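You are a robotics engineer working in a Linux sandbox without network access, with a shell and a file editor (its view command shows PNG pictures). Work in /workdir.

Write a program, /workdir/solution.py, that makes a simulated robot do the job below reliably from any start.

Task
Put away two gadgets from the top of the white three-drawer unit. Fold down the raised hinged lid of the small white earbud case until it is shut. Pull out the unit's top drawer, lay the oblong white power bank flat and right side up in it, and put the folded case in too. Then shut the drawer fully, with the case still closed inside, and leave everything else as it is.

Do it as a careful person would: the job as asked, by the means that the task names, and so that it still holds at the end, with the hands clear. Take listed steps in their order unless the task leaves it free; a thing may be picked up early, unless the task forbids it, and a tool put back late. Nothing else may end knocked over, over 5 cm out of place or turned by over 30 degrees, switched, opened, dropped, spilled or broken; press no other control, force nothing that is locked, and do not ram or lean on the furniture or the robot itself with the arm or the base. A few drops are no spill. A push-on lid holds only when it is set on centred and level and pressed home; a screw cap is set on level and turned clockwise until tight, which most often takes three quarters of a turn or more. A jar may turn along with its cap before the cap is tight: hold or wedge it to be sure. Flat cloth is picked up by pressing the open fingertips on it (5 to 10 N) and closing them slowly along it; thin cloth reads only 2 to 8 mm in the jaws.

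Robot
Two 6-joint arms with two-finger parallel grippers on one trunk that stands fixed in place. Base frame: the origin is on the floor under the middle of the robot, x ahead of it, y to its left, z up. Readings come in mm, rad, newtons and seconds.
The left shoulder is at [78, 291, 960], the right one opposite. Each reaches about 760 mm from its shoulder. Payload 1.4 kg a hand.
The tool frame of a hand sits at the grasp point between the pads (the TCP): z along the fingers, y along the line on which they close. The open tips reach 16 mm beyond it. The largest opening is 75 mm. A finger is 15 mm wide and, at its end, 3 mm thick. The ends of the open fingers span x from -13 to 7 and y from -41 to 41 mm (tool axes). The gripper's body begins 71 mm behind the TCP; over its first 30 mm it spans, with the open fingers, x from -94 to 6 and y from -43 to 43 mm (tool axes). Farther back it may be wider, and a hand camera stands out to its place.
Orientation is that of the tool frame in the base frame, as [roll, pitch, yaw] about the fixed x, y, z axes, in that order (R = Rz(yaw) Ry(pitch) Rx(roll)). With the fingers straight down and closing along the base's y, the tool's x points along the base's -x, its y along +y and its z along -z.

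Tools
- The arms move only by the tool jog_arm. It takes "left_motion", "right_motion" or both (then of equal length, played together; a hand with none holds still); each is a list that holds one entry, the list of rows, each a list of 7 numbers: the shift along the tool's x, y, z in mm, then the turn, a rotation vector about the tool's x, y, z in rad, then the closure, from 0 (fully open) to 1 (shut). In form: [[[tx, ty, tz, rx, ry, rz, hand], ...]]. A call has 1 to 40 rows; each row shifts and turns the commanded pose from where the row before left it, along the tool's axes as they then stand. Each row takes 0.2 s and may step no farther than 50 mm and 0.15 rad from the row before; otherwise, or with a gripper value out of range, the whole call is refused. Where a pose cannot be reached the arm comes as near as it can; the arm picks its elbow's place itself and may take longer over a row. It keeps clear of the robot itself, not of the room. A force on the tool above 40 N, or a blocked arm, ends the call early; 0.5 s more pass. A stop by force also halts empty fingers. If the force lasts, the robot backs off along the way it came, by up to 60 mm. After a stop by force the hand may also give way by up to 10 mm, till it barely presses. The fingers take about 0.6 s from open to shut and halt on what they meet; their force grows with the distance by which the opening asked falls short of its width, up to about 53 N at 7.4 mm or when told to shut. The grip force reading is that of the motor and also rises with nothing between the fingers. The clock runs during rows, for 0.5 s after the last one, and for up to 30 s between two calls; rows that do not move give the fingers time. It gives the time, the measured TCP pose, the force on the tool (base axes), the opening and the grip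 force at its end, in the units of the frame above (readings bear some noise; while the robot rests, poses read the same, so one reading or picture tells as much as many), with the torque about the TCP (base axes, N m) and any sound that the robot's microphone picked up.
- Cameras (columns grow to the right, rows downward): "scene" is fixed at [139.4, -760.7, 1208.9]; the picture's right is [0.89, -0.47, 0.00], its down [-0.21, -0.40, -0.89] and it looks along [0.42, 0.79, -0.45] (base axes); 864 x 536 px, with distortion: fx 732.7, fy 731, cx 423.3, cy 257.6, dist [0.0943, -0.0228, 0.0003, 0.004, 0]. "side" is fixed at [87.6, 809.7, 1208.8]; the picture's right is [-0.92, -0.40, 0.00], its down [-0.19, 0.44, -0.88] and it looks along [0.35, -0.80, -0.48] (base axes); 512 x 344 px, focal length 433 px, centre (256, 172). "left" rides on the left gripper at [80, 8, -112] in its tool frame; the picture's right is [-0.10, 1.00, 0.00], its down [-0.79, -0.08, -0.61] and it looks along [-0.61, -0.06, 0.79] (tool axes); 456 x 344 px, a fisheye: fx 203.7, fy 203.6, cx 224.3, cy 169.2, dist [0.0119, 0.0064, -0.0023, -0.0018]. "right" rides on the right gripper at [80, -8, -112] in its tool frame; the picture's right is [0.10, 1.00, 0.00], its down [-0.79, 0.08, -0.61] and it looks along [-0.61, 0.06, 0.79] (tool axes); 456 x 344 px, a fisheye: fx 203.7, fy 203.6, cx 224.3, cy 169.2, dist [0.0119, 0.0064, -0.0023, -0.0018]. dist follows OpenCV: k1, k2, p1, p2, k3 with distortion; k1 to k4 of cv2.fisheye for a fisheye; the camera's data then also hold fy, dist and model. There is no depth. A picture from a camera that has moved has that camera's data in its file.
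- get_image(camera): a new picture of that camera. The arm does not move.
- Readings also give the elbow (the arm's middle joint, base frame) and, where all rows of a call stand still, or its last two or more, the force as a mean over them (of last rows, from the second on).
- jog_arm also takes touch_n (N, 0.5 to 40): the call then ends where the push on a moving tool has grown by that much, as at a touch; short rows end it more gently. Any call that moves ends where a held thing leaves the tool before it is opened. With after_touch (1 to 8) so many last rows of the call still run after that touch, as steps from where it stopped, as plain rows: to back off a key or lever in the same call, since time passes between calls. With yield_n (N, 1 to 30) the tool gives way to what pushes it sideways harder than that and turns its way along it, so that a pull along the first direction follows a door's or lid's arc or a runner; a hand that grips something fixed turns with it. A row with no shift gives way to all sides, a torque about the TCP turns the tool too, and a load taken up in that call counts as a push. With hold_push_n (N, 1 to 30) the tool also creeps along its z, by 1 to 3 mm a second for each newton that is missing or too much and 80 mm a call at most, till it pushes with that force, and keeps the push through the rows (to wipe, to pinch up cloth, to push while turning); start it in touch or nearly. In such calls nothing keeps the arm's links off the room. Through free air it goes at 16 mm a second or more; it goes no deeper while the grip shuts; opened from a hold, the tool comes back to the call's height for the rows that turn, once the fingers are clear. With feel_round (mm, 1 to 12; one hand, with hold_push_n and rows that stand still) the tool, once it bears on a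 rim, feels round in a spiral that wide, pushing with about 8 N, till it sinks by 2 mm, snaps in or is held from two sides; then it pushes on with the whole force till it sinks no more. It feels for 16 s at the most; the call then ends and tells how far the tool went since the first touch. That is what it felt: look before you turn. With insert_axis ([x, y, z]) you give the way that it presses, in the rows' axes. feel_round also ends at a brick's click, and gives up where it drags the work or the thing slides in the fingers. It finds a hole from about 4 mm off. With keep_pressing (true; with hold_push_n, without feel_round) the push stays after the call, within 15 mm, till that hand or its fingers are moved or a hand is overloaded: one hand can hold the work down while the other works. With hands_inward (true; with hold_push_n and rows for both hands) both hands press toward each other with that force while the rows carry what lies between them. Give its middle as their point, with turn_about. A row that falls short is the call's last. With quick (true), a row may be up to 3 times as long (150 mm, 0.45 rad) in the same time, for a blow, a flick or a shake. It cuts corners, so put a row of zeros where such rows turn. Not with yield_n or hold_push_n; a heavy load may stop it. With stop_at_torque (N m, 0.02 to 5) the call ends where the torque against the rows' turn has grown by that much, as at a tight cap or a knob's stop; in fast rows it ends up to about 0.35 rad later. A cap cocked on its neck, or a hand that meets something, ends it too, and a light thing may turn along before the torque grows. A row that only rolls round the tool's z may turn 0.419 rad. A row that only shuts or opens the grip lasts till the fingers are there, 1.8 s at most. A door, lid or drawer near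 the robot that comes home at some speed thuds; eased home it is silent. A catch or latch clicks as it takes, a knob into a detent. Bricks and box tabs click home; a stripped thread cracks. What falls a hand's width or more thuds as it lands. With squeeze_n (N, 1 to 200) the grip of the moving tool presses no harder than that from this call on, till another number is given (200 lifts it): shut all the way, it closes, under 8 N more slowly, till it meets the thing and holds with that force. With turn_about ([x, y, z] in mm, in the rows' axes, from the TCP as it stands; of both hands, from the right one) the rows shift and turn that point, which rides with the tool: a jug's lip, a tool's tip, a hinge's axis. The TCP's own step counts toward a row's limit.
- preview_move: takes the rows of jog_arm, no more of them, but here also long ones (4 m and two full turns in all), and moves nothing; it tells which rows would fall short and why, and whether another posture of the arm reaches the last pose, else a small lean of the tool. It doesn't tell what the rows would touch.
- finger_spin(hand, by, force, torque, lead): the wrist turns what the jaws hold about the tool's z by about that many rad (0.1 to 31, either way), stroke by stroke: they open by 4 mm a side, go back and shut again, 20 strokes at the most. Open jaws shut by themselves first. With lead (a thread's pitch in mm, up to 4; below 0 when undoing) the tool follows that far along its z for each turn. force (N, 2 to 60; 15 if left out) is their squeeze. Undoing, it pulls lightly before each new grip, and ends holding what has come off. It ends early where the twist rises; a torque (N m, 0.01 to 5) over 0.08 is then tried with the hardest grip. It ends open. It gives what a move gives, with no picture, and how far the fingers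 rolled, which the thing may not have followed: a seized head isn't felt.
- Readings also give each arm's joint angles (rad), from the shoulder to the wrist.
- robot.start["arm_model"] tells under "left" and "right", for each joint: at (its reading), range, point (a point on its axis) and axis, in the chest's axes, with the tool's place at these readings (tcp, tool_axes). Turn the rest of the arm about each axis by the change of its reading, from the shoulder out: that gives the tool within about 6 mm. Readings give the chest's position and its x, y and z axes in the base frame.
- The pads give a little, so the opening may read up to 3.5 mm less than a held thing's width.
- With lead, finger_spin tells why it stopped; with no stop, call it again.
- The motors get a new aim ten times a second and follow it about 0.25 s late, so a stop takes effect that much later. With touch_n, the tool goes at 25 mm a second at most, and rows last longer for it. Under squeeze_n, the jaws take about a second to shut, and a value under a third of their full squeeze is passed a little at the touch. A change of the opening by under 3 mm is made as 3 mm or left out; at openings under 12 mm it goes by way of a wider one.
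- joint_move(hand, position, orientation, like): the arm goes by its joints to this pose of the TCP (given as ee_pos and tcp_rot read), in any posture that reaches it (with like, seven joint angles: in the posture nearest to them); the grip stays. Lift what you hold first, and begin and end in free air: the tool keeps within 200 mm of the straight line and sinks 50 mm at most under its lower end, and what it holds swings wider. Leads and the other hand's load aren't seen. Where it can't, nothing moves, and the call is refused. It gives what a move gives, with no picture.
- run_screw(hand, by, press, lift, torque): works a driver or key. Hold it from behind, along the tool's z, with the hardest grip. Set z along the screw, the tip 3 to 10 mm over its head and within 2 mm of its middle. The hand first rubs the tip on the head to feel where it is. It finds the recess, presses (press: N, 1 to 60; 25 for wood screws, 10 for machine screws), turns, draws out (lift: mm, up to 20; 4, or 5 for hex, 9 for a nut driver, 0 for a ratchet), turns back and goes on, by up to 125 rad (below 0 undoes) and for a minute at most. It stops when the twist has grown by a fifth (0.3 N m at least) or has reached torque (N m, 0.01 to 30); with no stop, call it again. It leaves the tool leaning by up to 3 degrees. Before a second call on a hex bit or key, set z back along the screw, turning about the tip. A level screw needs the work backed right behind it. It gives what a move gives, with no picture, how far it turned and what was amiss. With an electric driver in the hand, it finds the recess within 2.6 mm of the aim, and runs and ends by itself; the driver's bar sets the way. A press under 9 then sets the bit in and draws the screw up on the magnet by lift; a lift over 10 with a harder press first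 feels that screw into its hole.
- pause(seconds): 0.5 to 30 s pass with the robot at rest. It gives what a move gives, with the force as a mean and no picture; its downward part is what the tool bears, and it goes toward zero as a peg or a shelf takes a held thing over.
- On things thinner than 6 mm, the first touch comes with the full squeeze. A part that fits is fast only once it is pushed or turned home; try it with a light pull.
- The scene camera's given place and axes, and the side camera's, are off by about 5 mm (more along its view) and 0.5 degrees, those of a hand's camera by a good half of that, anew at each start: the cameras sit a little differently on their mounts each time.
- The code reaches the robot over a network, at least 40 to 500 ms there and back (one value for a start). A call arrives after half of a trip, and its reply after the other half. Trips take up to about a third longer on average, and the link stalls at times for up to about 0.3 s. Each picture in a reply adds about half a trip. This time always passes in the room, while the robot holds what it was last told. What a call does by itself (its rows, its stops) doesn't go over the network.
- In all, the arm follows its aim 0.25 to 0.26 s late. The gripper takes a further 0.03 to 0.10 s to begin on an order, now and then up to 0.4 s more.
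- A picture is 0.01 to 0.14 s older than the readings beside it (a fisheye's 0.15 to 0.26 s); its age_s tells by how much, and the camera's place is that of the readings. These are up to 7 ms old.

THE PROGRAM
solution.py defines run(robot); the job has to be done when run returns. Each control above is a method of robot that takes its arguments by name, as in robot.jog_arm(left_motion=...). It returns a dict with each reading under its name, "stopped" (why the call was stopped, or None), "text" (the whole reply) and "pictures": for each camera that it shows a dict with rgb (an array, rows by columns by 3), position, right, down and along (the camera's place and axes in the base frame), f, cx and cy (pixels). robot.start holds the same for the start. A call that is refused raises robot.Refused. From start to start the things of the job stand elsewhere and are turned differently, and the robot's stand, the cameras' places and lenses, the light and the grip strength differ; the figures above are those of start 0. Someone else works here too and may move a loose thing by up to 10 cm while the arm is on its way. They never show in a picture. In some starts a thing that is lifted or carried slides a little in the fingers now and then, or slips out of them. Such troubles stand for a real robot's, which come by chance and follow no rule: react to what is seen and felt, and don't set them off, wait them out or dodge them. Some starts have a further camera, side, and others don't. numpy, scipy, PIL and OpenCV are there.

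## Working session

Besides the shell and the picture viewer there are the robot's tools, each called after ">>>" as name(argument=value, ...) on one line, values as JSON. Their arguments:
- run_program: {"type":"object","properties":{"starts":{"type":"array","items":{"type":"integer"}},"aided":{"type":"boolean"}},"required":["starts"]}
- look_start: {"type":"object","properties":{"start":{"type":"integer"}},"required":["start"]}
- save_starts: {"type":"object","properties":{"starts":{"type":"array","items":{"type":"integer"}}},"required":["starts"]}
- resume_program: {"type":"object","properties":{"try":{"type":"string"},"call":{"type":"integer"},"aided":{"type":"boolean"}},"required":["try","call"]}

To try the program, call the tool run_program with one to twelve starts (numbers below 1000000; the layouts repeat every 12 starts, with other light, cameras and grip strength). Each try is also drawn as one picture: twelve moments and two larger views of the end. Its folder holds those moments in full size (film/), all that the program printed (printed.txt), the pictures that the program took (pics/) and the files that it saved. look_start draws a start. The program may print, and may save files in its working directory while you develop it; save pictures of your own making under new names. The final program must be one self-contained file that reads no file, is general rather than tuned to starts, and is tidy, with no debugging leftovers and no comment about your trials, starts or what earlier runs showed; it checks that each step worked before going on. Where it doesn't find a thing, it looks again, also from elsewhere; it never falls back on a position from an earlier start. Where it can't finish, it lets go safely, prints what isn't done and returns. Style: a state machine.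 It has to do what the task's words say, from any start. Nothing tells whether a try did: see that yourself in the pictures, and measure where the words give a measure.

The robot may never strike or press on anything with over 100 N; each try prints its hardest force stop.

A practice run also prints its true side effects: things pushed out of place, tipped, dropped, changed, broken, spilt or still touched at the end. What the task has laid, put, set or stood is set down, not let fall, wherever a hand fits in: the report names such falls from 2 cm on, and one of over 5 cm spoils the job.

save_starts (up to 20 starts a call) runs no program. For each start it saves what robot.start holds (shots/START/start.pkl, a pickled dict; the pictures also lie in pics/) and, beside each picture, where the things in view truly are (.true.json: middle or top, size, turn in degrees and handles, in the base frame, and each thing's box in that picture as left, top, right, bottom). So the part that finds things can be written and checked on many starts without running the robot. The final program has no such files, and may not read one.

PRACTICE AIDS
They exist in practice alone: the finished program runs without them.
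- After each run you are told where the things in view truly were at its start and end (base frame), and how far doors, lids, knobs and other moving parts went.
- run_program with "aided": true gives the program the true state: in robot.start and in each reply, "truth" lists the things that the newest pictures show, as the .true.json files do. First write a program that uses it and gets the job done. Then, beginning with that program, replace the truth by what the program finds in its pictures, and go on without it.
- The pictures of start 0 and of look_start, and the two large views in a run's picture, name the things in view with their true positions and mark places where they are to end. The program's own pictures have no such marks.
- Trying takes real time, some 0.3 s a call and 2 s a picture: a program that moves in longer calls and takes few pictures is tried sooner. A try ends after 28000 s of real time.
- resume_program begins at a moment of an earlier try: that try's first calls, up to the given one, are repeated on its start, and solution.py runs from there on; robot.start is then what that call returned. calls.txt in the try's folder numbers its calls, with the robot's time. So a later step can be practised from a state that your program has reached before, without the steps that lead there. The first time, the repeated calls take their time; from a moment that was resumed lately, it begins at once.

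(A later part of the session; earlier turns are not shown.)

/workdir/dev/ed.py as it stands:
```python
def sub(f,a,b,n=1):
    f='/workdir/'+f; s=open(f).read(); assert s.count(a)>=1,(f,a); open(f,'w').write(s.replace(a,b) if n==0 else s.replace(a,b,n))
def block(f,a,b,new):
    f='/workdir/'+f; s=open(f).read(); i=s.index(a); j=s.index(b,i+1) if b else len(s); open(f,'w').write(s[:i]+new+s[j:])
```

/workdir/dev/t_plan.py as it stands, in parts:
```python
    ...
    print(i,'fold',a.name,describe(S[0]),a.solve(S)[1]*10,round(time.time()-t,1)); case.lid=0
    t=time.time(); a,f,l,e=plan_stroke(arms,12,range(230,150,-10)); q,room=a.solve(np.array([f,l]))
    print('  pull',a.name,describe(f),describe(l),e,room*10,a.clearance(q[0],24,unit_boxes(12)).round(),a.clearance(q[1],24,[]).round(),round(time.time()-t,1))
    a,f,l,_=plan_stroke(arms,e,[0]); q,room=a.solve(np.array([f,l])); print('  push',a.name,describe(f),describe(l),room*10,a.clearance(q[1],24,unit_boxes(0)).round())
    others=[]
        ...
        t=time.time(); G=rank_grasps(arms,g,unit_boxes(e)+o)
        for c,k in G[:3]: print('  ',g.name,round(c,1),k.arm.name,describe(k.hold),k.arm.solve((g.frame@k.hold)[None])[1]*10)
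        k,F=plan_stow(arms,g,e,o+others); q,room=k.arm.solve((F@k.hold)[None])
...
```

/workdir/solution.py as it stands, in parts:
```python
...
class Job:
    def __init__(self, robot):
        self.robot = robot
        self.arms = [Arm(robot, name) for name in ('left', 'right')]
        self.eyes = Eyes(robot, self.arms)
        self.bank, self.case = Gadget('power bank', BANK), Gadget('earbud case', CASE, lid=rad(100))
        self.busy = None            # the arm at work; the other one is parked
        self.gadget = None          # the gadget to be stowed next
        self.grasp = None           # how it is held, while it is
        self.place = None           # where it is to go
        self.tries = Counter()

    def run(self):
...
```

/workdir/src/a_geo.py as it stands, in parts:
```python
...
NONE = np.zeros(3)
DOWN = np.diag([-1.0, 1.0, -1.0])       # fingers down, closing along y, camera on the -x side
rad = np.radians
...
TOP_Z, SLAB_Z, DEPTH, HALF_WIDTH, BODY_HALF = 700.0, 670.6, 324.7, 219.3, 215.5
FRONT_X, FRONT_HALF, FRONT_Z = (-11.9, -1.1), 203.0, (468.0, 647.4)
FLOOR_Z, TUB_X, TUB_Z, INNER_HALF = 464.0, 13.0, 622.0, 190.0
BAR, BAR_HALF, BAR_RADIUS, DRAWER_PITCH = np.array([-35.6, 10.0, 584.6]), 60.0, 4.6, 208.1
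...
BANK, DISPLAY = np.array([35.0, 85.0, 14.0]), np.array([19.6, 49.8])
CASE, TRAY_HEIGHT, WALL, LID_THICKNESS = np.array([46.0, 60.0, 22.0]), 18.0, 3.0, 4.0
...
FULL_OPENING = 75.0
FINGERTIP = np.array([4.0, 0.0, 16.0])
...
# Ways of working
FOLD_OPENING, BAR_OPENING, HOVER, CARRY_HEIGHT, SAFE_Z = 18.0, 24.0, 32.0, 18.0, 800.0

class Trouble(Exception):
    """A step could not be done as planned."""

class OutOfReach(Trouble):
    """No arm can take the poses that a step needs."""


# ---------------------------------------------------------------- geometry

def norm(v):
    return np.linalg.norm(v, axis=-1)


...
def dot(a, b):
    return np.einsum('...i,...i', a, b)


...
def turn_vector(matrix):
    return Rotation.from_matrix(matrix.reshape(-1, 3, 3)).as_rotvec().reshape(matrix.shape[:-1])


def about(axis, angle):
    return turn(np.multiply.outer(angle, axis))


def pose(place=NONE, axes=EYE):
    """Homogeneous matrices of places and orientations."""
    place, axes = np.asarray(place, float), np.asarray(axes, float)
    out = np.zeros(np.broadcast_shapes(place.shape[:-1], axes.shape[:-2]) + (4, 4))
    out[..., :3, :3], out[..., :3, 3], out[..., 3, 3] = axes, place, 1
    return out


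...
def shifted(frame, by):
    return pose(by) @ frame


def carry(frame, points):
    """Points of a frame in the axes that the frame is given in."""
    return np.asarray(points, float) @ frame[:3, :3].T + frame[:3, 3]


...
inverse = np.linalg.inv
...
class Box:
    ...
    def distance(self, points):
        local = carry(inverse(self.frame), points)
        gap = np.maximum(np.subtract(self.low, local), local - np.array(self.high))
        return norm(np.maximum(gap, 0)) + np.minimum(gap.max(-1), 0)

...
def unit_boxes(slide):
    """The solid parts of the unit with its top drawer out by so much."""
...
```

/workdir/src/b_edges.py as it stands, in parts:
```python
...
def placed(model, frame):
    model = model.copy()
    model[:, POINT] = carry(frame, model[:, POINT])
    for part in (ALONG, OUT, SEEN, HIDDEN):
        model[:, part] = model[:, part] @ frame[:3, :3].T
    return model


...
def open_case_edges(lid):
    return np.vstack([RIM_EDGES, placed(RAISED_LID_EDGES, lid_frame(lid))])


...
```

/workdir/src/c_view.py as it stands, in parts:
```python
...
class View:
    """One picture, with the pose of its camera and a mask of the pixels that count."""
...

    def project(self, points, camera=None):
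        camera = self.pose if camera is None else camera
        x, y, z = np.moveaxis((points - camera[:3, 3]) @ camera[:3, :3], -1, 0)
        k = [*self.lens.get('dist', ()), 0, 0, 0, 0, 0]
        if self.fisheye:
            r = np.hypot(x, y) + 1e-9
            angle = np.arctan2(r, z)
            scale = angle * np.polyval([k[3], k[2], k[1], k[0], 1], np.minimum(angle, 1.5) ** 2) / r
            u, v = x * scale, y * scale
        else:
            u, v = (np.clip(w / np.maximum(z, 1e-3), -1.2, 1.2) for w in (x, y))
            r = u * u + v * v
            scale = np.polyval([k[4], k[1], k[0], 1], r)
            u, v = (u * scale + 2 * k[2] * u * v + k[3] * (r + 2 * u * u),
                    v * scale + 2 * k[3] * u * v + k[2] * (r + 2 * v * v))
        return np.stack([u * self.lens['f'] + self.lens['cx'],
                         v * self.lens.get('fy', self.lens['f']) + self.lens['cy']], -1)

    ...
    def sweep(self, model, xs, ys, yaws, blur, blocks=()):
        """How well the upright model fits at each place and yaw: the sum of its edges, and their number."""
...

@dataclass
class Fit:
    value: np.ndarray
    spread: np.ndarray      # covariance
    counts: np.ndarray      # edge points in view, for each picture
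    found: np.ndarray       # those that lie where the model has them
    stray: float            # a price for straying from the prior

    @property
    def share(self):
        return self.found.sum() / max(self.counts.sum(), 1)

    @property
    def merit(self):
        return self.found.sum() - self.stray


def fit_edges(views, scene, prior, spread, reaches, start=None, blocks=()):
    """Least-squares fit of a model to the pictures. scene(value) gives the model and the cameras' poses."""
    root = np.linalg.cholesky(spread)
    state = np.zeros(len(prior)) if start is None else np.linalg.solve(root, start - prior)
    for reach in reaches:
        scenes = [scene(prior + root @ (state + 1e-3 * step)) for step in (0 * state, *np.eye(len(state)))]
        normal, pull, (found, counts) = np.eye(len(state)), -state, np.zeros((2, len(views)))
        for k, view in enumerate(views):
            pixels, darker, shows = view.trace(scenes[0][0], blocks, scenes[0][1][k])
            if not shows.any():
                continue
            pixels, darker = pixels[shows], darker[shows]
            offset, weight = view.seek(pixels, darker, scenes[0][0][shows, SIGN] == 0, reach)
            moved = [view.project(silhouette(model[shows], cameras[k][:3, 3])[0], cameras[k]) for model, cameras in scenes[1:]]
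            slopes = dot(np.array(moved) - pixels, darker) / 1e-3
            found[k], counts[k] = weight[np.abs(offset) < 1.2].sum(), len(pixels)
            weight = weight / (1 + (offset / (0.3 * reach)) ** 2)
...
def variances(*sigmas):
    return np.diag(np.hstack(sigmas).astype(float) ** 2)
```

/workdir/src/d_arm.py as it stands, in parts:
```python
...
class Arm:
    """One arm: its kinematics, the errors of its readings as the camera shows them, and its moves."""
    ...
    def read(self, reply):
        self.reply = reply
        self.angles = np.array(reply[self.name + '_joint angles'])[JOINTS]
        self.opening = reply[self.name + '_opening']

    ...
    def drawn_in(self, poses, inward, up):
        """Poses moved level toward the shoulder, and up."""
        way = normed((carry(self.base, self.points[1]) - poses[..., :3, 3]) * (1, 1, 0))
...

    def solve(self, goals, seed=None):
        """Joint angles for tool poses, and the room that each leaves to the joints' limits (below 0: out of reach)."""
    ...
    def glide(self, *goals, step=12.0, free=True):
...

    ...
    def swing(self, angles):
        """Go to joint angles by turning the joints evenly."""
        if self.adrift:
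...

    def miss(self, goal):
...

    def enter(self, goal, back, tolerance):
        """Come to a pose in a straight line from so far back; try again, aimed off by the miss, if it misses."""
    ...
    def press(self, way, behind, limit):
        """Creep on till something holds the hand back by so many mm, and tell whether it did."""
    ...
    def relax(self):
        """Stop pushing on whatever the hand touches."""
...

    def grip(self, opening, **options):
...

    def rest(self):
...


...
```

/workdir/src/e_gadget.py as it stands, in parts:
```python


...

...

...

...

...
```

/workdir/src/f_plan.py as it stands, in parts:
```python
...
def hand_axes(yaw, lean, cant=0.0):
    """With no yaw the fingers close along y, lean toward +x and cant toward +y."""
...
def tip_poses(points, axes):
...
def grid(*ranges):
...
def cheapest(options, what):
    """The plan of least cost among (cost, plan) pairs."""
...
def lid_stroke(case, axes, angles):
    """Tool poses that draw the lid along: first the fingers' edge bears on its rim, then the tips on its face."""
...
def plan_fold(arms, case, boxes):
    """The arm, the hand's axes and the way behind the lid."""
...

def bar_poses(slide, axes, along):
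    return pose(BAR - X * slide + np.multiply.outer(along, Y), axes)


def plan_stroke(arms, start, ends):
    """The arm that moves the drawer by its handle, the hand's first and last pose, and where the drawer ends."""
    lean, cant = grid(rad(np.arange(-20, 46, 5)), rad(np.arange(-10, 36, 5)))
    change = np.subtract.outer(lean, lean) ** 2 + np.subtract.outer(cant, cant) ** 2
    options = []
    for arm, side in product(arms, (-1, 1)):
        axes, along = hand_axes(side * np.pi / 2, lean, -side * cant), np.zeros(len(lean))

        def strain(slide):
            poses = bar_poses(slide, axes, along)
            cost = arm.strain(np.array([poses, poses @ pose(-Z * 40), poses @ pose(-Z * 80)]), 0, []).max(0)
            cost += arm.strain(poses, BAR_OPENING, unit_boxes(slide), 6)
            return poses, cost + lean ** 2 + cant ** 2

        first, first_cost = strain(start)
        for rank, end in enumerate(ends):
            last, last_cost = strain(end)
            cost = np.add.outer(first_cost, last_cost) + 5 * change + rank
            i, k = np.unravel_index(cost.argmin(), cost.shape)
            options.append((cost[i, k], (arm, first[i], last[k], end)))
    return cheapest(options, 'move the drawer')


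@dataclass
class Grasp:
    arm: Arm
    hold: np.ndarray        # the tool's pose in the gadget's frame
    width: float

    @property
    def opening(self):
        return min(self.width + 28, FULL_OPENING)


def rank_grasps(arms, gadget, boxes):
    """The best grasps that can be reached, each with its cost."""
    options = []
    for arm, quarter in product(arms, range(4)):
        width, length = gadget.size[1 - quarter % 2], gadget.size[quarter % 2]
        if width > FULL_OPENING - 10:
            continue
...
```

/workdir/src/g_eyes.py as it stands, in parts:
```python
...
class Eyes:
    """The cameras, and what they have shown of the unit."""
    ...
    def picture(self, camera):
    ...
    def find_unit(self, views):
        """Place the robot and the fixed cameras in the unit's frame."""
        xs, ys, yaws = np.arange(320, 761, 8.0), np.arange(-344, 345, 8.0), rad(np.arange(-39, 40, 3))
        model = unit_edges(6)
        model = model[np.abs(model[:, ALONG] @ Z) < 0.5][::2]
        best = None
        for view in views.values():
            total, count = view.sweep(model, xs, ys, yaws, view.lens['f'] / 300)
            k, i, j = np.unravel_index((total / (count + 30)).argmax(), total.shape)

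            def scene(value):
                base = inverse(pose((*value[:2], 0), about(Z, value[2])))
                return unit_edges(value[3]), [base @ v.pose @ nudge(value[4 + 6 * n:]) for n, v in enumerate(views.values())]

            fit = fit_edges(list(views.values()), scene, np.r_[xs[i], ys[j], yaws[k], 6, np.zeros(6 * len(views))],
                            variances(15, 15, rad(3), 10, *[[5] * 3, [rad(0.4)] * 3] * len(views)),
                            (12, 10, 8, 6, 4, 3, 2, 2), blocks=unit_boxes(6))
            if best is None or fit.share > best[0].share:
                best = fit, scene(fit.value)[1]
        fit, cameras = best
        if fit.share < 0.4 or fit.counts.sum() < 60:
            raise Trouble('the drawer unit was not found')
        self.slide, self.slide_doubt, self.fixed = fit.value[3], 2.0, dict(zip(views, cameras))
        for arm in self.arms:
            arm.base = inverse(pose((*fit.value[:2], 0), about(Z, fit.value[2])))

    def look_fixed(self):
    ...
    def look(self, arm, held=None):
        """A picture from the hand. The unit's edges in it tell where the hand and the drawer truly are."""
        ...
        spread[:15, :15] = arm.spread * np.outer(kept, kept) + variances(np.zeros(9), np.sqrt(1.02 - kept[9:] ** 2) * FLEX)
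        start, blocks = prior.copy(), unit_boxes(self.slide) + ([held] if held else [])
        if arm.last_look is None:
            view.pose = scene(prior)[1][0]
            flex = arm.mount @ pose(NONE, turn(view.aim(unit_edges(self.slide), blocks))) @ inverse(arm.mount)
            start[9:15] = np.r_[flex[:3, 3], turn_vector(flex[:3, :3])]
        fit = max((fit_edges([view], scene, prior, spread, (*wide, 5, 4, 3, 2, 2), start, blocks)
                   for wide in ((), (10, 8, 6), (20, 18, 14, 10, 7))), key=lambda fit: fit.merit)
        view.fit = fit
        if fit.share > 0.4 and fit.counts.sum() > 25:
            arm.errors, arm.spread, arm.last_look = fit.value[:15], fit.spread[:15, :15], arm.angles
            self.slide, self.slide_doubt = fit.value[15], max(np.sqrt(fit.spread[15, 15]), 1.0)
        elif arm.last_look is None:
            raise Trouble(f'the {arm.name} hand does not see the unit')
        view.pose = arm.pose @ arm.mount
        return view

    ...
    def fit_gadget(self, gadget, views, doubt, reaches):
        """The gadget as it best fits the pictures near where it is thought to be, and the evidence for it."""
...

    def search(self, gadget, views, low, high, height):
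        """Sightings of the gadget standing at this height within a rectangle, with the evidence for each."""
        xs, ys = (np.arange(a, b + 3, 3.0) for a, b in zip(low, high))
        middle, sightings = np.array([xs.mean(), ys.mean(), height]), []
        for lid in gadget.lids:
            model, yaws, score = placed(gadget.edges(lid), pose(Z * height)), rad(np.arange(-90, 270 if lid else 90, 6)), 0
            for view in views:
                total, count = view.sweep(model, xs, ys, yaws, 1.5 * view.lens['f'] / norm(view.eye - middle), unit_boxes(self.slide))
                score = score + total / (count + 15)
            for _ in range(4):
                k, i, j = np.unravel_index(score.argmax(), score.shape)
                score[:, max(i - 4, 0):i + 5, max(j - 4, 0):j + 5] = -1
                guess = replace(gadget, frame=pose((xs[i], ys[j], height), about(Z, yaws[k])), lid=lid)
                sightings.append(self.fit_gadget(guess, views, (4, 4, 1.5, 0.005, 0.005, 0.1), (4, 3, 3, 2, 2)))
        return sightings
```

```bash
cd /workdir; python3 - <<'E'
exec(open('/workdir/dev/ed.py').read())
f='src/a_geo.py'
sub(f,"FOLD_OPENING, BAR_OPENING, HOVER, CARRY_HEIGHT, SAFE_Z = 18.0, 24.0, 32.0, 18.0, 800.0",
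"""FOLD_OPENING, BAR_OPENING, HOVER, CARRY_Z, SAFE_Z = 18.0, 24.0, 32.0, TOP_Z + 45, 800.0
SHUT_SLIDE, WIDE_SLIDE = 2.5, 190.0
HANDHOLDS = BAR, np.array([np.mean(FRONT_X), BAR[1], FRONT_Z[1] + 2])       # the handle, the top of the front""")

block('src/e_gadget.py',"@dataclass",None,'''@dataclass
class Gadget:
    name: str
    size: np.ndarray
    lids: tuple                 # the lid angles at which to search for it
    frame: np.ndarray = None    # at the middle of the underside, where it was last seen
    lid: float = 0.0
    laid: bool = False          # it has been set down in the drawer

    def edges(self, lid):
        return BANK_EDGES if self.size is BANK else open_case_edges(lid) if lid else SHUT_CASE_EDGES

    @property
    def yaw(self):
        return np.arctan2(self.frame[1, 0], self.frame[0, 0])

    @property
    def corners(self):
        return np.array(list(product((-0.5, 0.5), (-0.5, 0.5), (0, 1)))) * self.size

    @property
    def in_drawer(self):
        return self.frame is not None and self.frame[2, 3] < SLAB_Z

    @property
    def box(self):
        return Box(self.corners[0], self.corners[-1] + Z * CASE[0] * np.sin(self.lid), self.frame)

    def apart(self, other):
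        """How far the two outlines lie from each other."""
        corners = carry(self.frame, self.corners)[:, None] - carry(other.frame, other.corners)
        return norm(corners).min(1).max()
''')

f='src/f_plan.py'
block(f,"def bar_poses(",None,'''def plan_stroke(arms, start, ends):
    """The arm that moves the drawer, the hand's first and last pose, and where the drawer ends."""
    lean, cant = grid(rad(np.arange(-20, 46, 5)), rad(np.arange(-10, 36, 5)))
    change = np.subtract.outer(lean, lean) ** 2 + np.subtract.outer(cant, cant) ** 2
    options = []
    for arm, side, handhold in product(arms, (-1, 1), HANDHOLDS):
        def strain(slide):
            poses = pose(handhold - X * slide, hand_axes(side * np.pi / 2, lean, -side * cant))
            cost = arm.strain(np.array([poses, poses @ pose(-Z * 40), poses @ pose(-Z * 80)]), 0, []).max(0)
            cost += arm.strain(poses, BAR_OPENING, unit_boxes(slide), 6)
            return poses, cost + lean ** 2 + (cant ** 2 if handhold is BAR else 5 + 30 * cant ** 2)

        first, first_cost = strain(start)
        for rank, end in enumerate(ends if np.isfinite(first_cost).any() else ()):
            last, last_cost = strain(end)
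            cost = np.add.outer(first_cost, last_cost) + 5 * change + rank
            i, k = np.unravel_index(cost.argmin(), cost.shape)
            options.append((cost[i, k], (arm, first[i], last[k], end)))
    return cheapest(options, 'move the drawer')


@dataclass
class Grasp:
    arm: Arm
    approach: np.ndarray    # the tool's pose in the gadget's frame before the fingers close
    hold: np.ndarray        # the same once the pads have squared the gadget
    width: float

    @property
    def opening(self):
        return min(self.width + 28, FULL_OPENING)

    @property
    def holds(self):
        return abs(self.arm.opening - self.width + 1) < 5


def way_up(frames):
    """Frames on the way straight up from the top or from the drawer's floor."""
    height = frames[..., 2, 3].min()
    return np.array([shifted(frames, Z * rise) for rise in np.linspace(0, CARRY_Z - height, 2 if height > SLAB_Z else 5)])


def rank_grasps(arms, gadget, boxes):
    """The best grasps that can be reached, each with its cost."""
    options = []
    for arm, quarter in product(arms, range(4)):
        width, length = gadget.size[1 - quarter % 2], gadget.size[quarter % 2]
        if width > FULL_OPENING - 10:
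            continue
        skews = rad(np.arange(-24, 25, 6)) if width < 50 else rad([-6, 0, 6])
        skew, lean, along = grid(skews, rad(np.arange(-15, 56, 5)), np.array([-0.15, 0, 0.15]) * length)
        points = np.outer(along, about(Z, quarter * np.pi / 2) @ X) + 3 * Z
        approaches, holds = (tip_poses(points, hand_axes(quarter * np.pi / 2 + off, lean)) for off in (skew, 0 * skew))
        poses = gadget.frame @ approaches
        cost = arm.strain(way_up(gadget.frame)[:, None] @ approaches, min(width + 28, FULL_OPENING), boxes).max(0)
        cost += 1.5 * np.abs(poses[:, 0, 1]) + (skew / rad(15)) ** 2 + lean ** 2 + (along / 18) ** 2
        options += [(cost[k], Grasp(arm, approaches[k], holds[k], width)) for k in np.argsort(cost)[:4] if np.isfinite(cost[k])]
    return sorted(options, key=lambda option: option[0])[:8]


def plan_lay(grasp, gadget, slide, others):
    """The cost and the gadget's frame at the best place on the drawer's floor."""
    x, y, yaw = grid(-slide / 2 + np.array([-25, 0, 25]), np.arange(-120, 121, 30), rad(np.arange(0, 360, 15)))
    frames = pose(np.c_[x, y, np.full_like(x, FLOOR_Z)], about(Z, yaw))
    corners = gadget.corners @ frames[:, :3, :3].mT + frames[:, None, :3, 3]
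    gap = np.min([-corners[..., 0], corners[..., 0] + slide - TUB_X, INNER_HALF - np.abs(corners[..., 1]),
                  *(box.distance(corners) for box in others)], (0, 2))
    cost = np.where(gap > 20, 4 * np.maximum(1 - gap / 70, 0) ** 2, np.inf)
    cost += 0.3 * np.abs((yaw - gadget.yaw + np.pi) % (2 * np.pi) - np.pi) + np.abs(y - gadget.frame[1, 3]) / 200
    for level in way_up(frames):
        free = np.isfinite(cost)
        if free.any():
            cost[free] += 0.6 * grasp.arm.strain(level[free] @ grasp.hold, grasp.opening, unit_boxes(slide) + others, 35)
    return cost.min(), frames[cost.argmin()]


def plan_stow(arms, gadget, slide, others):
    """A grasp of the gadget, and the place in the drawer at which that grasp can set it down."""
    options = []
    for cost, grasp in rank_grasps(arms, gadget, unit_boxes(slide) + others):
        if gadget.in_drawer:
            more, frame = 0, gadget.frame @ grasp.approach @ inverse(grasp.hold)
        else:
            more, frame = plan_lay(grasp, gadget, slide, others)
        options.append((cost + 0.5 * more, (grasp, frame)))
    return cheapest(options, f'take the {gadget.name} to the drawer')
''')

f='src/g_eyes.py'
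sub(f,"total, count = view.sweep(model, xs, ys, yaws, view.lens['f'] / 300)","total, count = view.sweep(model, xs, ys, yaws, view.blur(4, (xs.mean(), 0, TOP_Z)))")
sub(f,"""variances(15, 15, rad(3), 10, *[[5] * 3, [rad(0.4)] * 3] * len(views)),
                            (12,""","""variances(15, 15, rad(3), 10, *doubts), (12,""")
sub(f,"        best = None\n","        doubts = [[5] * 3 + [rad(3 if view.fisheye else 0.4)] * 3 for view in views.values()]\n        best = None\n")
sub(f,"        self.slide, self.slide_doubt, self.fixed = fit.value[3], 2.0, dict(zip(views, cameras))","        self.slide, self.slide_doubt = fit.value[3], 2.0\n        self.fixed = {name: camera for name, camera in zip(views, cameras) if not views[name].fisheye}")
sub(f,"        view.fit = fit\n","")
block(f,"    def search(self",None,'''    def search(self, gadget, lids, views, low, high):
        """Sightings of the gadget standing within a level rectangle, with the evidence for each."""
        xs, ys = (np.arange(low[k], high[k] + 3, 3.0) for k in (0, 1))
        middle, sightings = np.add(low, high) / 2, []
        for lid in lids:
            model, score = placed(gadget.edges(lid), pose(middle * Z)), 0
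            yaws = rad(np.arange(-90, 270 if lid else 90, 6))
            for view in views:
                total, count = view.sweep(model, xs, ys, yaws, view.blur(1.5, middle), unit_boxes(self.slide))
                score = score + total / (count + 15)
            for _ in range(4):
                k, i, j = np.unravel_index(score.argmax(), score.shape)
                score[:, max(i - 3, 0):i + 4, max(j - 3, 0):j + 4] = -1
                guess = replace(gadget, frame=pose((xs[i], ys[j], middle[2]), about(Z, yaws[k])), lid=lid)
                sightings.append(self.fit_gadget(guess, views, (4, 4, 1.5, 0.005, 0.005, 0.1), (4, 3, 3, 2, 2)))
        return sightings

    def search_near(self, gadget, lids, views):
        middle = np.r_[gadget.frame[:2, 3], FLOOR_Z if gadget.in_drawer else TOP_Z]
        return self.search(gadget, lids, views, middle - 30 * (X + Y), middle + 30 * (X + Y))

    def search_all(self, gadget, views):
        sightings = self.search(gadget, gadget.lids, views, (0, -HALF_WIDTH, TOP_Z), (DEPTH - 40, HALF_WIDTH, TOP_Z))
        if self.slide > 60:
            sightings += self.search(gadget, gadget.lids, views, (TUB_X - self.slide, -INNER_HALF, FLOOR_Z), (80, INNER_HALF, FLOOR_Z))
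        return sightings

    @staticmethod
    def believe(gadget, sightings, least):
        """Take over the best sighting, if there is enough evidence for it and little for anything else."""
        evidence, best = max(sightings, key=lambda sighting: sighting[0])
        rival = max((more for more, other in sightings if other.apart(best) > 20 or bool(other.lid) != bool(best.lid)), default=0)
        if evidence < max(least, 1.4 * rival):
            return False
        if gadget.frame is not None and not best.lid and dot(best.frame[:3, 0], gadget.frame[:3, 0]) < 0:
            best.frame = best.frame @ pose(NONE, about(Z, np.pi))
        gadget.frame, gadget.lid = best.frame, best.lid
        return True

    def find(self, gadget, views):
        """Search for the gadget where it was, then everywhere."""
        least = 13 if gadget.size is BANK else 18
        return (gadget.frame is not None and self.believe(gadget, self.search_near(gadget, gadget.lids, views), least)
                or self.believe(gadget, self.search_all(gadget, views), least))
''')
sub('src/c_view.py',"    def project(self",'''    def blur(self, length, point):
        """So many mm at a point, in pixels."""
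        return length * self.lens['f'] / norm(self.eye - point)

    def project(self''')
E
cat > src/h_job.py <<'E'


# ---------------------------------------------------------------- the job

class State(Enum):
    FIND_UNIT = auto()
    SURVEY = auto()
    FOLD_LID = auto()
    OPEN_DRAWER = auto()
    PICK = auto()
    LAY = auto()
    SHUT_DRAWER = auto()
    RECOVER = auto()
    GIVE_UP = auto()
    FINISH = auto()
    END = auto()


MOST_TRIES = {State.FIND_UNIT: 3, State.SURVEY: 40, State.FOLD_LID: 6, State.OPEN_DRAWER: 6, State.PICK: 12,
              State.LAY: 10, State.SHUT_DRAWER: 6, State.RECOVER: 16}

# Poses from which the left hand looks over the unit (x, y, z, yaw, lean); the right one's are mirrored
VIEWPOINTS = [(-130, 50, 860, -0.25, 0.21), (-40, 20, 865, 0.0, 0.52), (-120, -40, 840, -0.1, 0.05), (-70, 130, 840, -0.6, 0.4)]


class Job:
    """The state machine. Each step ends in SURVEY, which looks at what has come of it and picks the next one."""

    def __init__(self, robot):
        self.robot = robot
        self.arms = [Arm(robot, name) for name in ('left', 'right')]
        self.eyes = Eyes(robot, self.arms)
        self.bank = Gadget('power bank', BANK, (0,))
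        self.case = Gadget('earbud case', CASE, (0, rad(60), rad(100)), lid=rad(100))
        self.gadgets = self.bank, self.case
        self.busy = None            # the arm at work; the other one is parked
        self.gadget = None          # the gadget to be stowed next
        self.grasp = None           # how it is held, while it is
        self.place = None           # where it is to go
        self.packed = False         # both gadgets have been seen to lie in the drawer as they should
        self.tries = Counter()

    def run(self):
        state = State.FIND_UNIT
        while state is not State.END:
            self.tries[state] += 1
            if self.tries[state] > MOST_TRIES.get(state, 1):
                state = State.GIVE_UP
            try:
                state = getattr(self, state.name.lower())()
            except (Trouble, self.robot.Refused) as trouble:
                print(f'{state.name}: {trouble}')
                state = State.END if state in (State.GIVE_UP, State.FINISH) else State.RECOVER

    def others(self, gadget):
        return [other.box for other in self.gadgets if other is not gadget and other.frame is not None]

    # getting about

    def rise(self, arm, height=SAFE_Z):
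        here = arm.pose
        if here[2, 3] < height - 10:
            arm.glide(shifted(here, Z * (height - here[2, 3])), step=25)

    def park(self, arm):
        self.rise(arm)
        goal = arm.base @ pose(arm.points[1] + (215, 0, -35), DOWN)
        arm.swing(arm.solve(goal[None], arm.angles)[0][0])

    def engage(self, arm):
        """Make room for this arm."""
        if self.busy is not arm:
            self.park(self.arms[arm is self.arms[0]])
            self.busy = arm

    def travel(self, arm, goal):
        """Go to a pose from above, with the fingers open."""
        if arm.last_look is None:
            self.look_over(arm)
        self.engage(arm)
        self.rise(arm)
        arm.closure = 0.0
        arm.swing(arm.solve(shifted(goal, Z * max(SAFE_Z - goal[2, 3], 0))[None])[0][0])
        if norm(arm.miss(goal)) > 15:
            arm.glide(goal, step=25)

    # looking

    def look_over(self, arm, viewpoint=VIEWPOINTS[0]):
        x, y, z, yaw, lean = viewpoint
        self.engage(arm)
        self.rise(arm)
        arm.swing(arm.solve(pose((x, y * arm.side, z), hand_axes(yaw * arm.side, lean))[None])[0][0])
        return self.eyes.look(arm)

    def find_gadgets(self, first_view):
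        """Find both gadgets, looking from further places and with the other hand while one is missing."""
        this, other = self.busy, self.arms[self.busy is self.arms[0]]
        places = [(arm, viewpoint) for arm in (this, other) for viewpoint in VIEWPOINTS][1:]
        views, fixed, missing = [first_view], self.eyes.look_fixed(), list(self.gadgets)
        while missing:
            gadget = missing[0]
            if self.eyes.find(gadget, views[-3:] + fixed):
                missing.pop(0)
            elif places:
                views.append(self.look_over(*places.pop(0)))
                fixed = self.eyes.look_fixed()
            else:
                raise Lost(f'the {gadget.name} is nowhere to be seen')

    def watch(self, arm, gadget, limit):
        """Look at the gadget from close by; the plan is off if it has moved by more than the limit."""
        before, view = replace(gadget), self.eyes.look(arm)
        if not self.eyes.believe(gadget, self.eyes.search_near(gadget, [gadget.lid], [view]), 5) or gadget.apart(before) > limit:
            raise Trouble(f'the {gadget.name} is not where it was')

    # states

    def find_unit(self):
        pictures = self.robot.start['pictures']
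        if self.tries[State.FIND_UNIT] == 1:
            views = {name: View(pictures[name]) for name in ('scene', 'side') if name in pictures}
        else:
            for arm in self.arms:
                self.park(arm)
                arm.rest()
            views = {name: self.eyes.picture(name) for name in pictures}
        self.eyes.find_unit(views)
        self.engage(self.arms[1])
        return State.SURVEY

    def survey(self):
        eyes = self.eyes
        view = self.look_over(self.busy)
        if self.packed:
            return State.FINISH if eyes.slide < SHUT_SLIDE else State.SHUT_DRAWER
        if eyes.slide < WIDE_SLIDE and any(gadget.in_drawer for gadget in self.gadgets):
            return State.OPEN_DRAWER
        self.find_gadgets(view)
        if self.case.lid:
            return State.FOLD_LID
        if eyes.slide < WIDE_SLIDE:
            return State.OPEN_DRAWER
        for self.gadget in self.gadgets:
            if not (self.gadget.laid and self.gadget.in_drawer):
                return State.PICK
        self.packed = True
        return State.SHUT_DRAWER

    def fold_lid(self):
        case = self.case
        arm, axes = plan_fold(self.arms, case, unit_boxes(self.eyes.slide) + self.others(case))

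        def behind():
            return shifted(lid_stroke(case, axes, [case.lid])[0], 9 * case.frame[:3, 0] + 8 * Z)

        self.travel(arm, arm.drawn_in(behind(), 50, 45))
        self.watch(arm, case, 20)
        arm.grip(FOLD_OPENING)
        arm.glide(arm.drawn_in(behind(), 22, 28))
        self.watch(arm, case, 12)
        arm.enter(behind(), Z * 18, 4.5)
        arm.glide(*lid_stroke(case, axes, np.linspace(case.lid, 0, 11)), step=5, free=False)
        arm.glide(shifted(arm.pose, Z * 35), step=10, free=False)
        arm.grip(FULL_OPENING)
        return State.SURVEY

    def move_drawer(self, ends):
        eyes = self.eyes
        start = eyes.slide
        arm, first, last, end = plan_stroke(self.arms, start, ends)

        def at_handhold(back):
            return shifted(first, X * (start - eyes.slide - 1.5)) @ pose(-Z * back)

        self.travel(arm, at_handhold(80))
        eyes.look(arm)
        arm.grip(BAR_OPENING)
        arm.glide(at_handhold(32))
        eyes.look(arm)
        arm.enter(at_handhold(0), -28 * first[:3, 2], 5)
        arm.grip(0, squeeze_n=12)
        if not 4 < arm.opening < 15:
            raise Trouble('the fingers have no hold of the drawer')
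        before = arm.pose
        try:
            arm.glide(last, step=9, free=False)
            if end == 0:
                arm.press(X, 9, 60)
            elif end > start:
                arm.press(-X, 12, arm.miss(last)[0] - 4)
        finally:
            self.drawer_moved(before[0, 3] - arm.pose[0, 3])
        arm.relax()
        arm.grip(BAR_OPENING)
        arm.glide(arm.pose @ pose(-Z * 60), step=10, free=False)
        arm.grip(FULL_OPENING)
        eyes.look(arm)
        return State.SURVEY

    def drawer_moved(self, by):
        self.eyes.slide, self.eyes.slide_doubt = self.eyes.slide + by, 8.0
        for gadget in self.gadgets:
            if gadget.in_drawer:
                gadget.frame = shifted(gadget.frame, -X * by)

    def open_drawer(self):
        return self.move_drawer(np.arange(230, max(self.eyes.slide + 15, 120), -10))

    def shut_drawer(self):
        return self.move_drawer([0, 120] if self.eyes.slide > 150 else [0])

    def pick(self):
        gadget = self.gadget
        try:
            grasp, self.place = plan_stow(self.arms, gadget, self.eyes.slide, self.others(gadget))
        except OutOfReach:
            if not gadget.in_drawer:
                raise
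            print(f'The {gadget.name} lies in the drawer where no hand fits in; it stays as it is.')
            gadget.laid = True
            return State.SURVEY
        arm = grasp.arm

        def above(height):
            return shifted(gadget.frame @ grasp.approach, Z * height)

        self.travel(arm, arm.drawn_in(above(70), 0 if gadget.in_drawer else 25, 0))
        self.watch(arm, gadget, 25)
        arm.grip(grasp.opening)
        arm.glide(above(HOVER + 15), above(HOVER))
        self.watch(arm, gadget, 12)
        arm.enter(above(0), Z * (HOVER - 5), 4.5)
        arm.grip(0, squeeze_n=30)
        if not grasp.holds:
            raise Trouble(f'the {gadget.name} is not in the fingers')
        self.grasp, gadget.laid = grasp, False
        return State.LAY

    def lay(self):
        gadget, grasp = self.gadget, self.grasp
        arm, goal = grasp.arm, self.place @ grasp.hold
        height = 25 if gadget.in_drawer else CARRY_Z - FLOOR_Z
        arm.glide(shifted(arm.pose, Z * (goal[2, 3] + height - arm.pose[2, 3])), step=8, free=False)
        self.check_hold()
        if not gadget.in_drawer:
            arm.glide(shifted(goal, Z * height), step=15)
            self.check_hold()
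            arm.glide(shifted(goal, Z * 25), step=15)
            self.check_hold()
        arm.glide(shifted(goal, Z * 4), step=5, free=False)
        self.set_down(30)
        gadget.frame, gadget.laid = self.place, True
        return State.SURVEY

    def check_hold(self):
        self.eyes.look(self.grasp.arm)
        if not self.grasp.holds:
            raise Trouble(f'the {self.gadget.name} has slipped out of the fingers')

    def set_down(self, limit):
        """Lower the held gadget till it is borne, and let go of it."""
        arm = self.grasp.arm
        if not arm.press(-Z, 4, limit):
            raise Trouble(f'nothing bears the {self.gadget.name}')
        arm.relax()
        arm.grip(self.grasp.opening)
        self.grasp = None
        arm.glide(shifted(arm.pose, Z * 50), step=10, free=False)
        arm.grip(FULL_OPENING)

    def recover(self):
        arm = self.busy
        if arm is None:
            return State.FIND_UNIT
        arm.relax()
        if self.grasp and self.grasp.holds:
            return State.LAY
        self.grasp = None
        self.eyes.slide_doubt = max(self.eyes.slide_doubt, 8.0)
        arm.grip(min(max(arm.opening + 14, BAR_OPENING), FULL_OPENING))
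        self.rise(arm)
        arm.grip(FULL_OPENING)
        return State.SURVEY

    def give_up(self):
        steps = [('folding the lid shut', not self.case.lid)]
        steps += [(f'laying the {gadget.name} in the drawer', gadget.laid and gadget.in_drawer) for gadget in self.gadgets]
        print('Not done:', ', '.join([step for step, done in steps if not done] + ['shutting the drawer fully']) + '.')
        if self.grasp and self.grasp.holds:
            self.set_down(self.busy.pose[2, 3] - FLOOR_Z)
        return State.FINISH

    def finish(self):
        if self.busy:
            self.busy.closure = 0.0
            self.park(self.busy)
        return State.END


def run(robot):
    Job(robot).run()
E
python3 - <<'E'
exec(open('/workdir/dev/ed.py').read())
sub('src/a_geo.py','''class OutOfReach(Trouble):
    """No arm can take the poses that a step needs."""
''','''class OutOfReach(Trouble):
    """No arm can take the poses that a step needs."""


class Lost(Trouble):
    """A gadget is not to be seen from any viewpoint."""
''')
sub('src/h_job.py',"""                state = State.END if state in (State.GIVE_UP, State.FINISH) else State.RECOVER
""","""                if state in (State.GIVE_UP, State.FINISH):
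                    state = State.END
                else:
                    self.losses += isinstance(trouble, Lost)
                    state = State.RECOVER if self.losses < 2 else State.GIVE_UP
""")
sub('src/h_job.py',"        self.tries = Counter()\n","        self.tries, self.losses = Counter(), 0\n")
E
cat > dev/tail.py <<'E'


# ================= DEV HARNESS (logging only)
import pickle, time, traceback, builtins
np.set_printoptions(precision=1,suppress=True,linewidth=220)
LOGF=open('log.txt','w')
def log(*a): builtins.print(*a,file=LOGF,flush=True)
def print(*a): builtins.print(*a); log('>>>',*a)
class Rec:
    def __init__(s,r): s.r=r; s.start=r.start; s.Refused=r.Refused; s.log=[]; s.T={}; s.upd(r.start); s.t=0; s.U=None
    def upd(s,r):
        for o in r.get('truth',[]):
            if 'top' not in o: s.T[o['name']]=o
    def tru(s,g):
        if s.U is None:
            if 'white unit top drawer' not in s.T: return None
            h=s.T['white unit top drawer']; R=about(Z,rad(3.5)); s.U=pose(np.array(h['handles'][0])-R@(BAR-X*h['now']),R); s.U[2,3]=0
        o=s.T.get('white power bank' if g.size is BANK else 'earbud case')
        return o and (carry(inverse(s.U),o['centre'])-Z*(7 if g.size is BANK else 9),round(o['yaw']+86.5),o['tilt'],s.T.get('earbud case lid',{}).get('now') if g.size is CASE else '')
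    def __getattr__(s,n):
        def f(**k):
            r=getattr(s.r,n)(**k); s.upd(r); s.t=r.get('t',s.t); s.log.append((n,k,{a:b for a,b in r.items() if a!='pictures'}))
            if any('reach' in x for x in r): log('   !! short',len(s.log),[r[x] for x in r if 'reach' in x])
            if r.get('heard') or r.get('stopped'): log('   !!',len(s.log),s.t,r.get('heard'),r.get('stopped'))
            return r
        return f
VIEWS=[]; FITS=[]
def wrap(cls,name,after):
    old=getattr(cls,name) if isinstance(cls,type) else cls[name]
    def new(*a,**k):
        pre=a[1].pose if name=='look' else None
        out=old(*a,**k); after(out,pre,*a,**k); return out
    if isinstance(cls,type): setattr(cls,name,staticmethod(new) if isinstance(cls.__dict__[name],staticmethod) else new)
    else: cls[name]=new
def describe(T):
    R=T[:3,:3]; y=R[:,1]; yaw=np.arctan2(-y[0],y[1]); z=about(Z,-yaw)@R[:,2]
    return f'{T[:3,3]} yaw {np.degrees(yaw):.0f} lean {np.degrees(np.arcsin(z[0])):.0f} cant {np.degrees(np.arcsin(y[2])):.0f}'
wrap(globals(),'fit_edges',lambda out,pre,*a,**k:FITS.append(out))
def _look(v,before,self,arm,*a,**k):
    d=inverse(before)@arm.pose; f=max(FITS[-3:],key=lambda f:f.merit); del FITS[:]; R=self.robot
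    log(f' look#{len(R.log)} {arm.name} share {f.share:.2f} n {f.counts.sum():.0f} d',arm.pose[:3,3]-before[:3,3],np.degrees(turn_vector(d[:3,:3])),f'slide {self.slide:.1f} true',R.T.get('white unit top drawer',{}).get('now'))
    VIEWS.append(dict(call=len(R.log),cam=arm.name,pose=v.pose,lens=v.lens,slide=self.slide,mount=arm.mount,opening=arm.opening,truth=dict(R.T)))
wrap(Eyes,'look',_look)
def _lf(vs,pre,self):
    for n,v in zip(self.fixed,vs): VIEWS.append(dict(call=len(self.robot.log),cam=n,pose=v.pose,lens=v.lens,slide=self.slide,truth=dict(self.robot.T)))
wrap(Eyes,'look_fixed',_lf)
def _bel(ok,pre,g,S,least):
    ev,b=max(S,key=lambda s:s[0]); riv=max((m for m,o in S if o.apart(b)>20 or bool(o.lid)!=bool(b.lid)),default=0)
    log(f'   {"seen" if ok else "UNSEEN"} {g.name[-4:]} {ev:.0f}/{riv:.0f}',b.frame[:3,3],round(np.degrees(b.yaw)),round(np.degrees(b.lid)),'true',*(JOB.robot.tru(g) or ()))
wrap(Eyes,'believe',_bel)
def mark(tag,arm,goal=None):
    r=arm.reply; log(f'  {tag} #{len(arm.robot.log)} t={r["t"]}',*(['miss',arm.miss(goal)] if goal is not None else [carry(arm.pose,FINGERTIP)]),'F',r[arm.name+'_force'],'op',arm.opening,f'q3 {arm.angles[2]:.2f}')
wrap(Arm,'enter',lambda o,p,arm,goal,*a:mark('entered',arm,goal))
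wrap(Arm,'press',lambda o,p,arm,*a:mark(f'pressed {o}',arm))
wrap(Arm,'grip',lambda o,p,arm,op,**k:op==0 and mark('gripped',arm))
wrap(globals(),'plan_fold',lambda o,p,arms,case,b:log('  plan',o[0].name,describe(lid_stroke(case,o[1],[case.lid])[0])))
wrap(globals(),'plan_stroke',lambda o,*a:log('  plan',o[0].name,describe(o[1]),'->',describe(o[2]),o[3]))
wrap(globals(),'plan_stow',lambda o,p,arms,g,*a:log('  plan',o[0].arm.name,describe(g.frame@o[0].approach),'->',describe(o[1]@o[0].hold)))
def _hold(o,p,self,*a):
    arm=self.busy; F=arm.pose@inverse(self.grasp.hold); log('   held',F[:3,3],round(np.degrees(np.arctan2(F[1,0],F[0,0]))),'op',arm.opening,'true',*(self.robot.tru(self.gadget) or ()))
wrap(Job,'check_hold',_hold)
for _s in State:
    if _s is not State.END:
        def _mk(old,name):
            def new(self): log(name,f'#{len(self.robot.log)} t={self.robot.t}'); return old(self)
            return new
        setattr(Job,_s.name.lower(),_mk(getattr(Job,_s.name.lower()),_s.name))
def run(robot):
    global JOB
    r=Rec(robot); JOB=Job(r); r.tru(JOB.bank)
    try: JOB.run()
    except Exception: print(traceback.format_exc())
    finally: pickle.dump(dict(start=robot.start,log=r.log,views=VIEWS,U=r.U),open('log.pkl','wb'))
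E
sed -i 's/^    bank=Gadget.*/    bank=Gadget("bank",BANK,(0,),inverse(U0)@pose([600,80,700])); case=Gadget("case",CASE,(0,),inverse(U0)@pose([590,-40,700]),rad(100))/' dev/t_plan.py
python3 - <<'E'
exec(open('/workdir/dev/ed.py').read())
sub('dev/t_plan.py',"    a,f,l,_=plan_stroke(arms,e,[0]);","    if e<195: a,f,l,e=plan_stroke(arms,e-6,np.arange(230,e+9,-10)); print('  pull2',a.name,describe(f),describe(l),e)\n    a,f,l,_=plan_stroke(arms,e,[0,120]);")
sub('dev/t_plan.py',"range(230,150,-10)","range(230,120,-10)")
sub('dev/t_plan.py',"for c,k in G[:3]","for c,k in G[:1]")
sub('dev/t_plan.py',"describe(k.hold)","describe(k.approach)",0)
E
python3 dev/t_plan.py; dev/build.sh tail
```

```text
0 fold right [ 85. -71. 769.] yaw -4 lean 45 cant 0 [3.9 6.8 7.8] 0.1
  pull left [-47.6  10.  584.6] yaw -90 lean 0 cant 20 [-245.6   10.   584.6] yaw -90 lean -5 cant 15 210 [4.3 7.9] 6.0 34.0 3.4
  push left [-245.6   10.   584.6] yaw -90 lean -5 cant 15 [-35.6  10.  584.6] yaw -90 lean 0 cant 20 [7.9 3.4] 6.0
   bank 3.0 left [-1.8  8.3 17.1] yaw -78 lean 45 cant 0 [-10.]
   lay left [-1.5  7.1 17.8] yaw -78 lean 40 cant 0 [-105.  -30.  464.] [-106.9  -23.   481.8] yaw -75 lean 40 cant 0 [3.8] [28.1] 0.8
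   case 0.5 right [-5.9  0.  18.4] yaw -0 lean 35 cant 0 [4.4]
   lay right [-7.2  0.  17.8] yaw -0 lean 40 cant 0 [-105.   90.  464.] [-106.9   83.   481.8] yaw 75 lean 40 cant 0 [1.9] [22.3] 0.9
1 fold left [ 84.4 -71.  769.3] yaw -4 lean 50 cant 0 [3.9 6.7 7.6] 0.1
  pull left [-47.6  10.  584.6] yaw -90 lean -10 cant 20 [-255.6   10.   584.6] yaw -90 lean -10 cant 15 220 [4.2 8.2] 6.0 32.0 3.1
  push left [-255.6   10.   584.6] yaw -90 lean -10 cant 15 [-35.6  10.  584.6] yaw -90 lean -10 cant 20 [8.2 3.3] 6.0
   bank 2.7 left [-1.5  7.1 17.8] yaw -78 lean 40 cant 0 [-4.]
   lay left [-1.5  7.1 17.8] yaw -78 lean 40 cant 0 [-110.  -30.  464.] [-111.9  -23.   481.8] yaw -75 lean 40 cant 0 [4.2] [31.4] 1.3
   case 0.6 left [-5.9  0.  18.4] yaw -0 lean 35 cant 0 [2.6]
   lay left [-5.9  0.  18.4] yaw -0 lean 35 cant 0 [-110. -120.  464.] [-110.  -114.1  482.4] yaw -90 lean 35 cant 0 [2.8] [25.4] 1.3
5 fold right [ 86.  -71.1 768.3] yaw -4 lean 35 cant 0 [4.7 7.3 8.2] 0.1
  pull left [-47.6  10.  584.6] yaw -90 lean -10 cant 20 [-205.6   10.   584.6] yaw -90 lean -10 cant 15 170 [4.2 7.5] 6.0 29.0 3.1
  pull2 left [-170.5   10.   649.4] yaw -90 lean 0 cant 0 [-236.5   10.   649.4] yaw -90 lean 0 cant 0 230
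  push left [-236.5   10.   649.4] yaw -90 lean 0 cant 0 [-126.5   10.   649.4] yaw -90 lean 0 cant 0 [10.6  8.3] 88.0
   bank 1.8 left [ 0.   4.5 18.9] yaw -90 lean 30 cant 0 [3.2]
   lay left [ 0.   4.5 18.9] yaw -90 lean 30 cant 0 [-115.    0.  464.] [-116.2    4.4  482.9] yaw -75 lean 30 cant 0 [4.9] [31.5] 1.3
   case 0.3 right [-3.1  0.  19.2] yaw -0 lean 25 cant 0 [4.9]
   lay left [-5.9  0.  18.4] yaw -0 lean 35 cant 0 [-115. -120.  464.] [-115.  -114.1  482.4] yaw -90 lean 35 cant 0 [3.1] [32.1] 1.2
1350 solution.py
```

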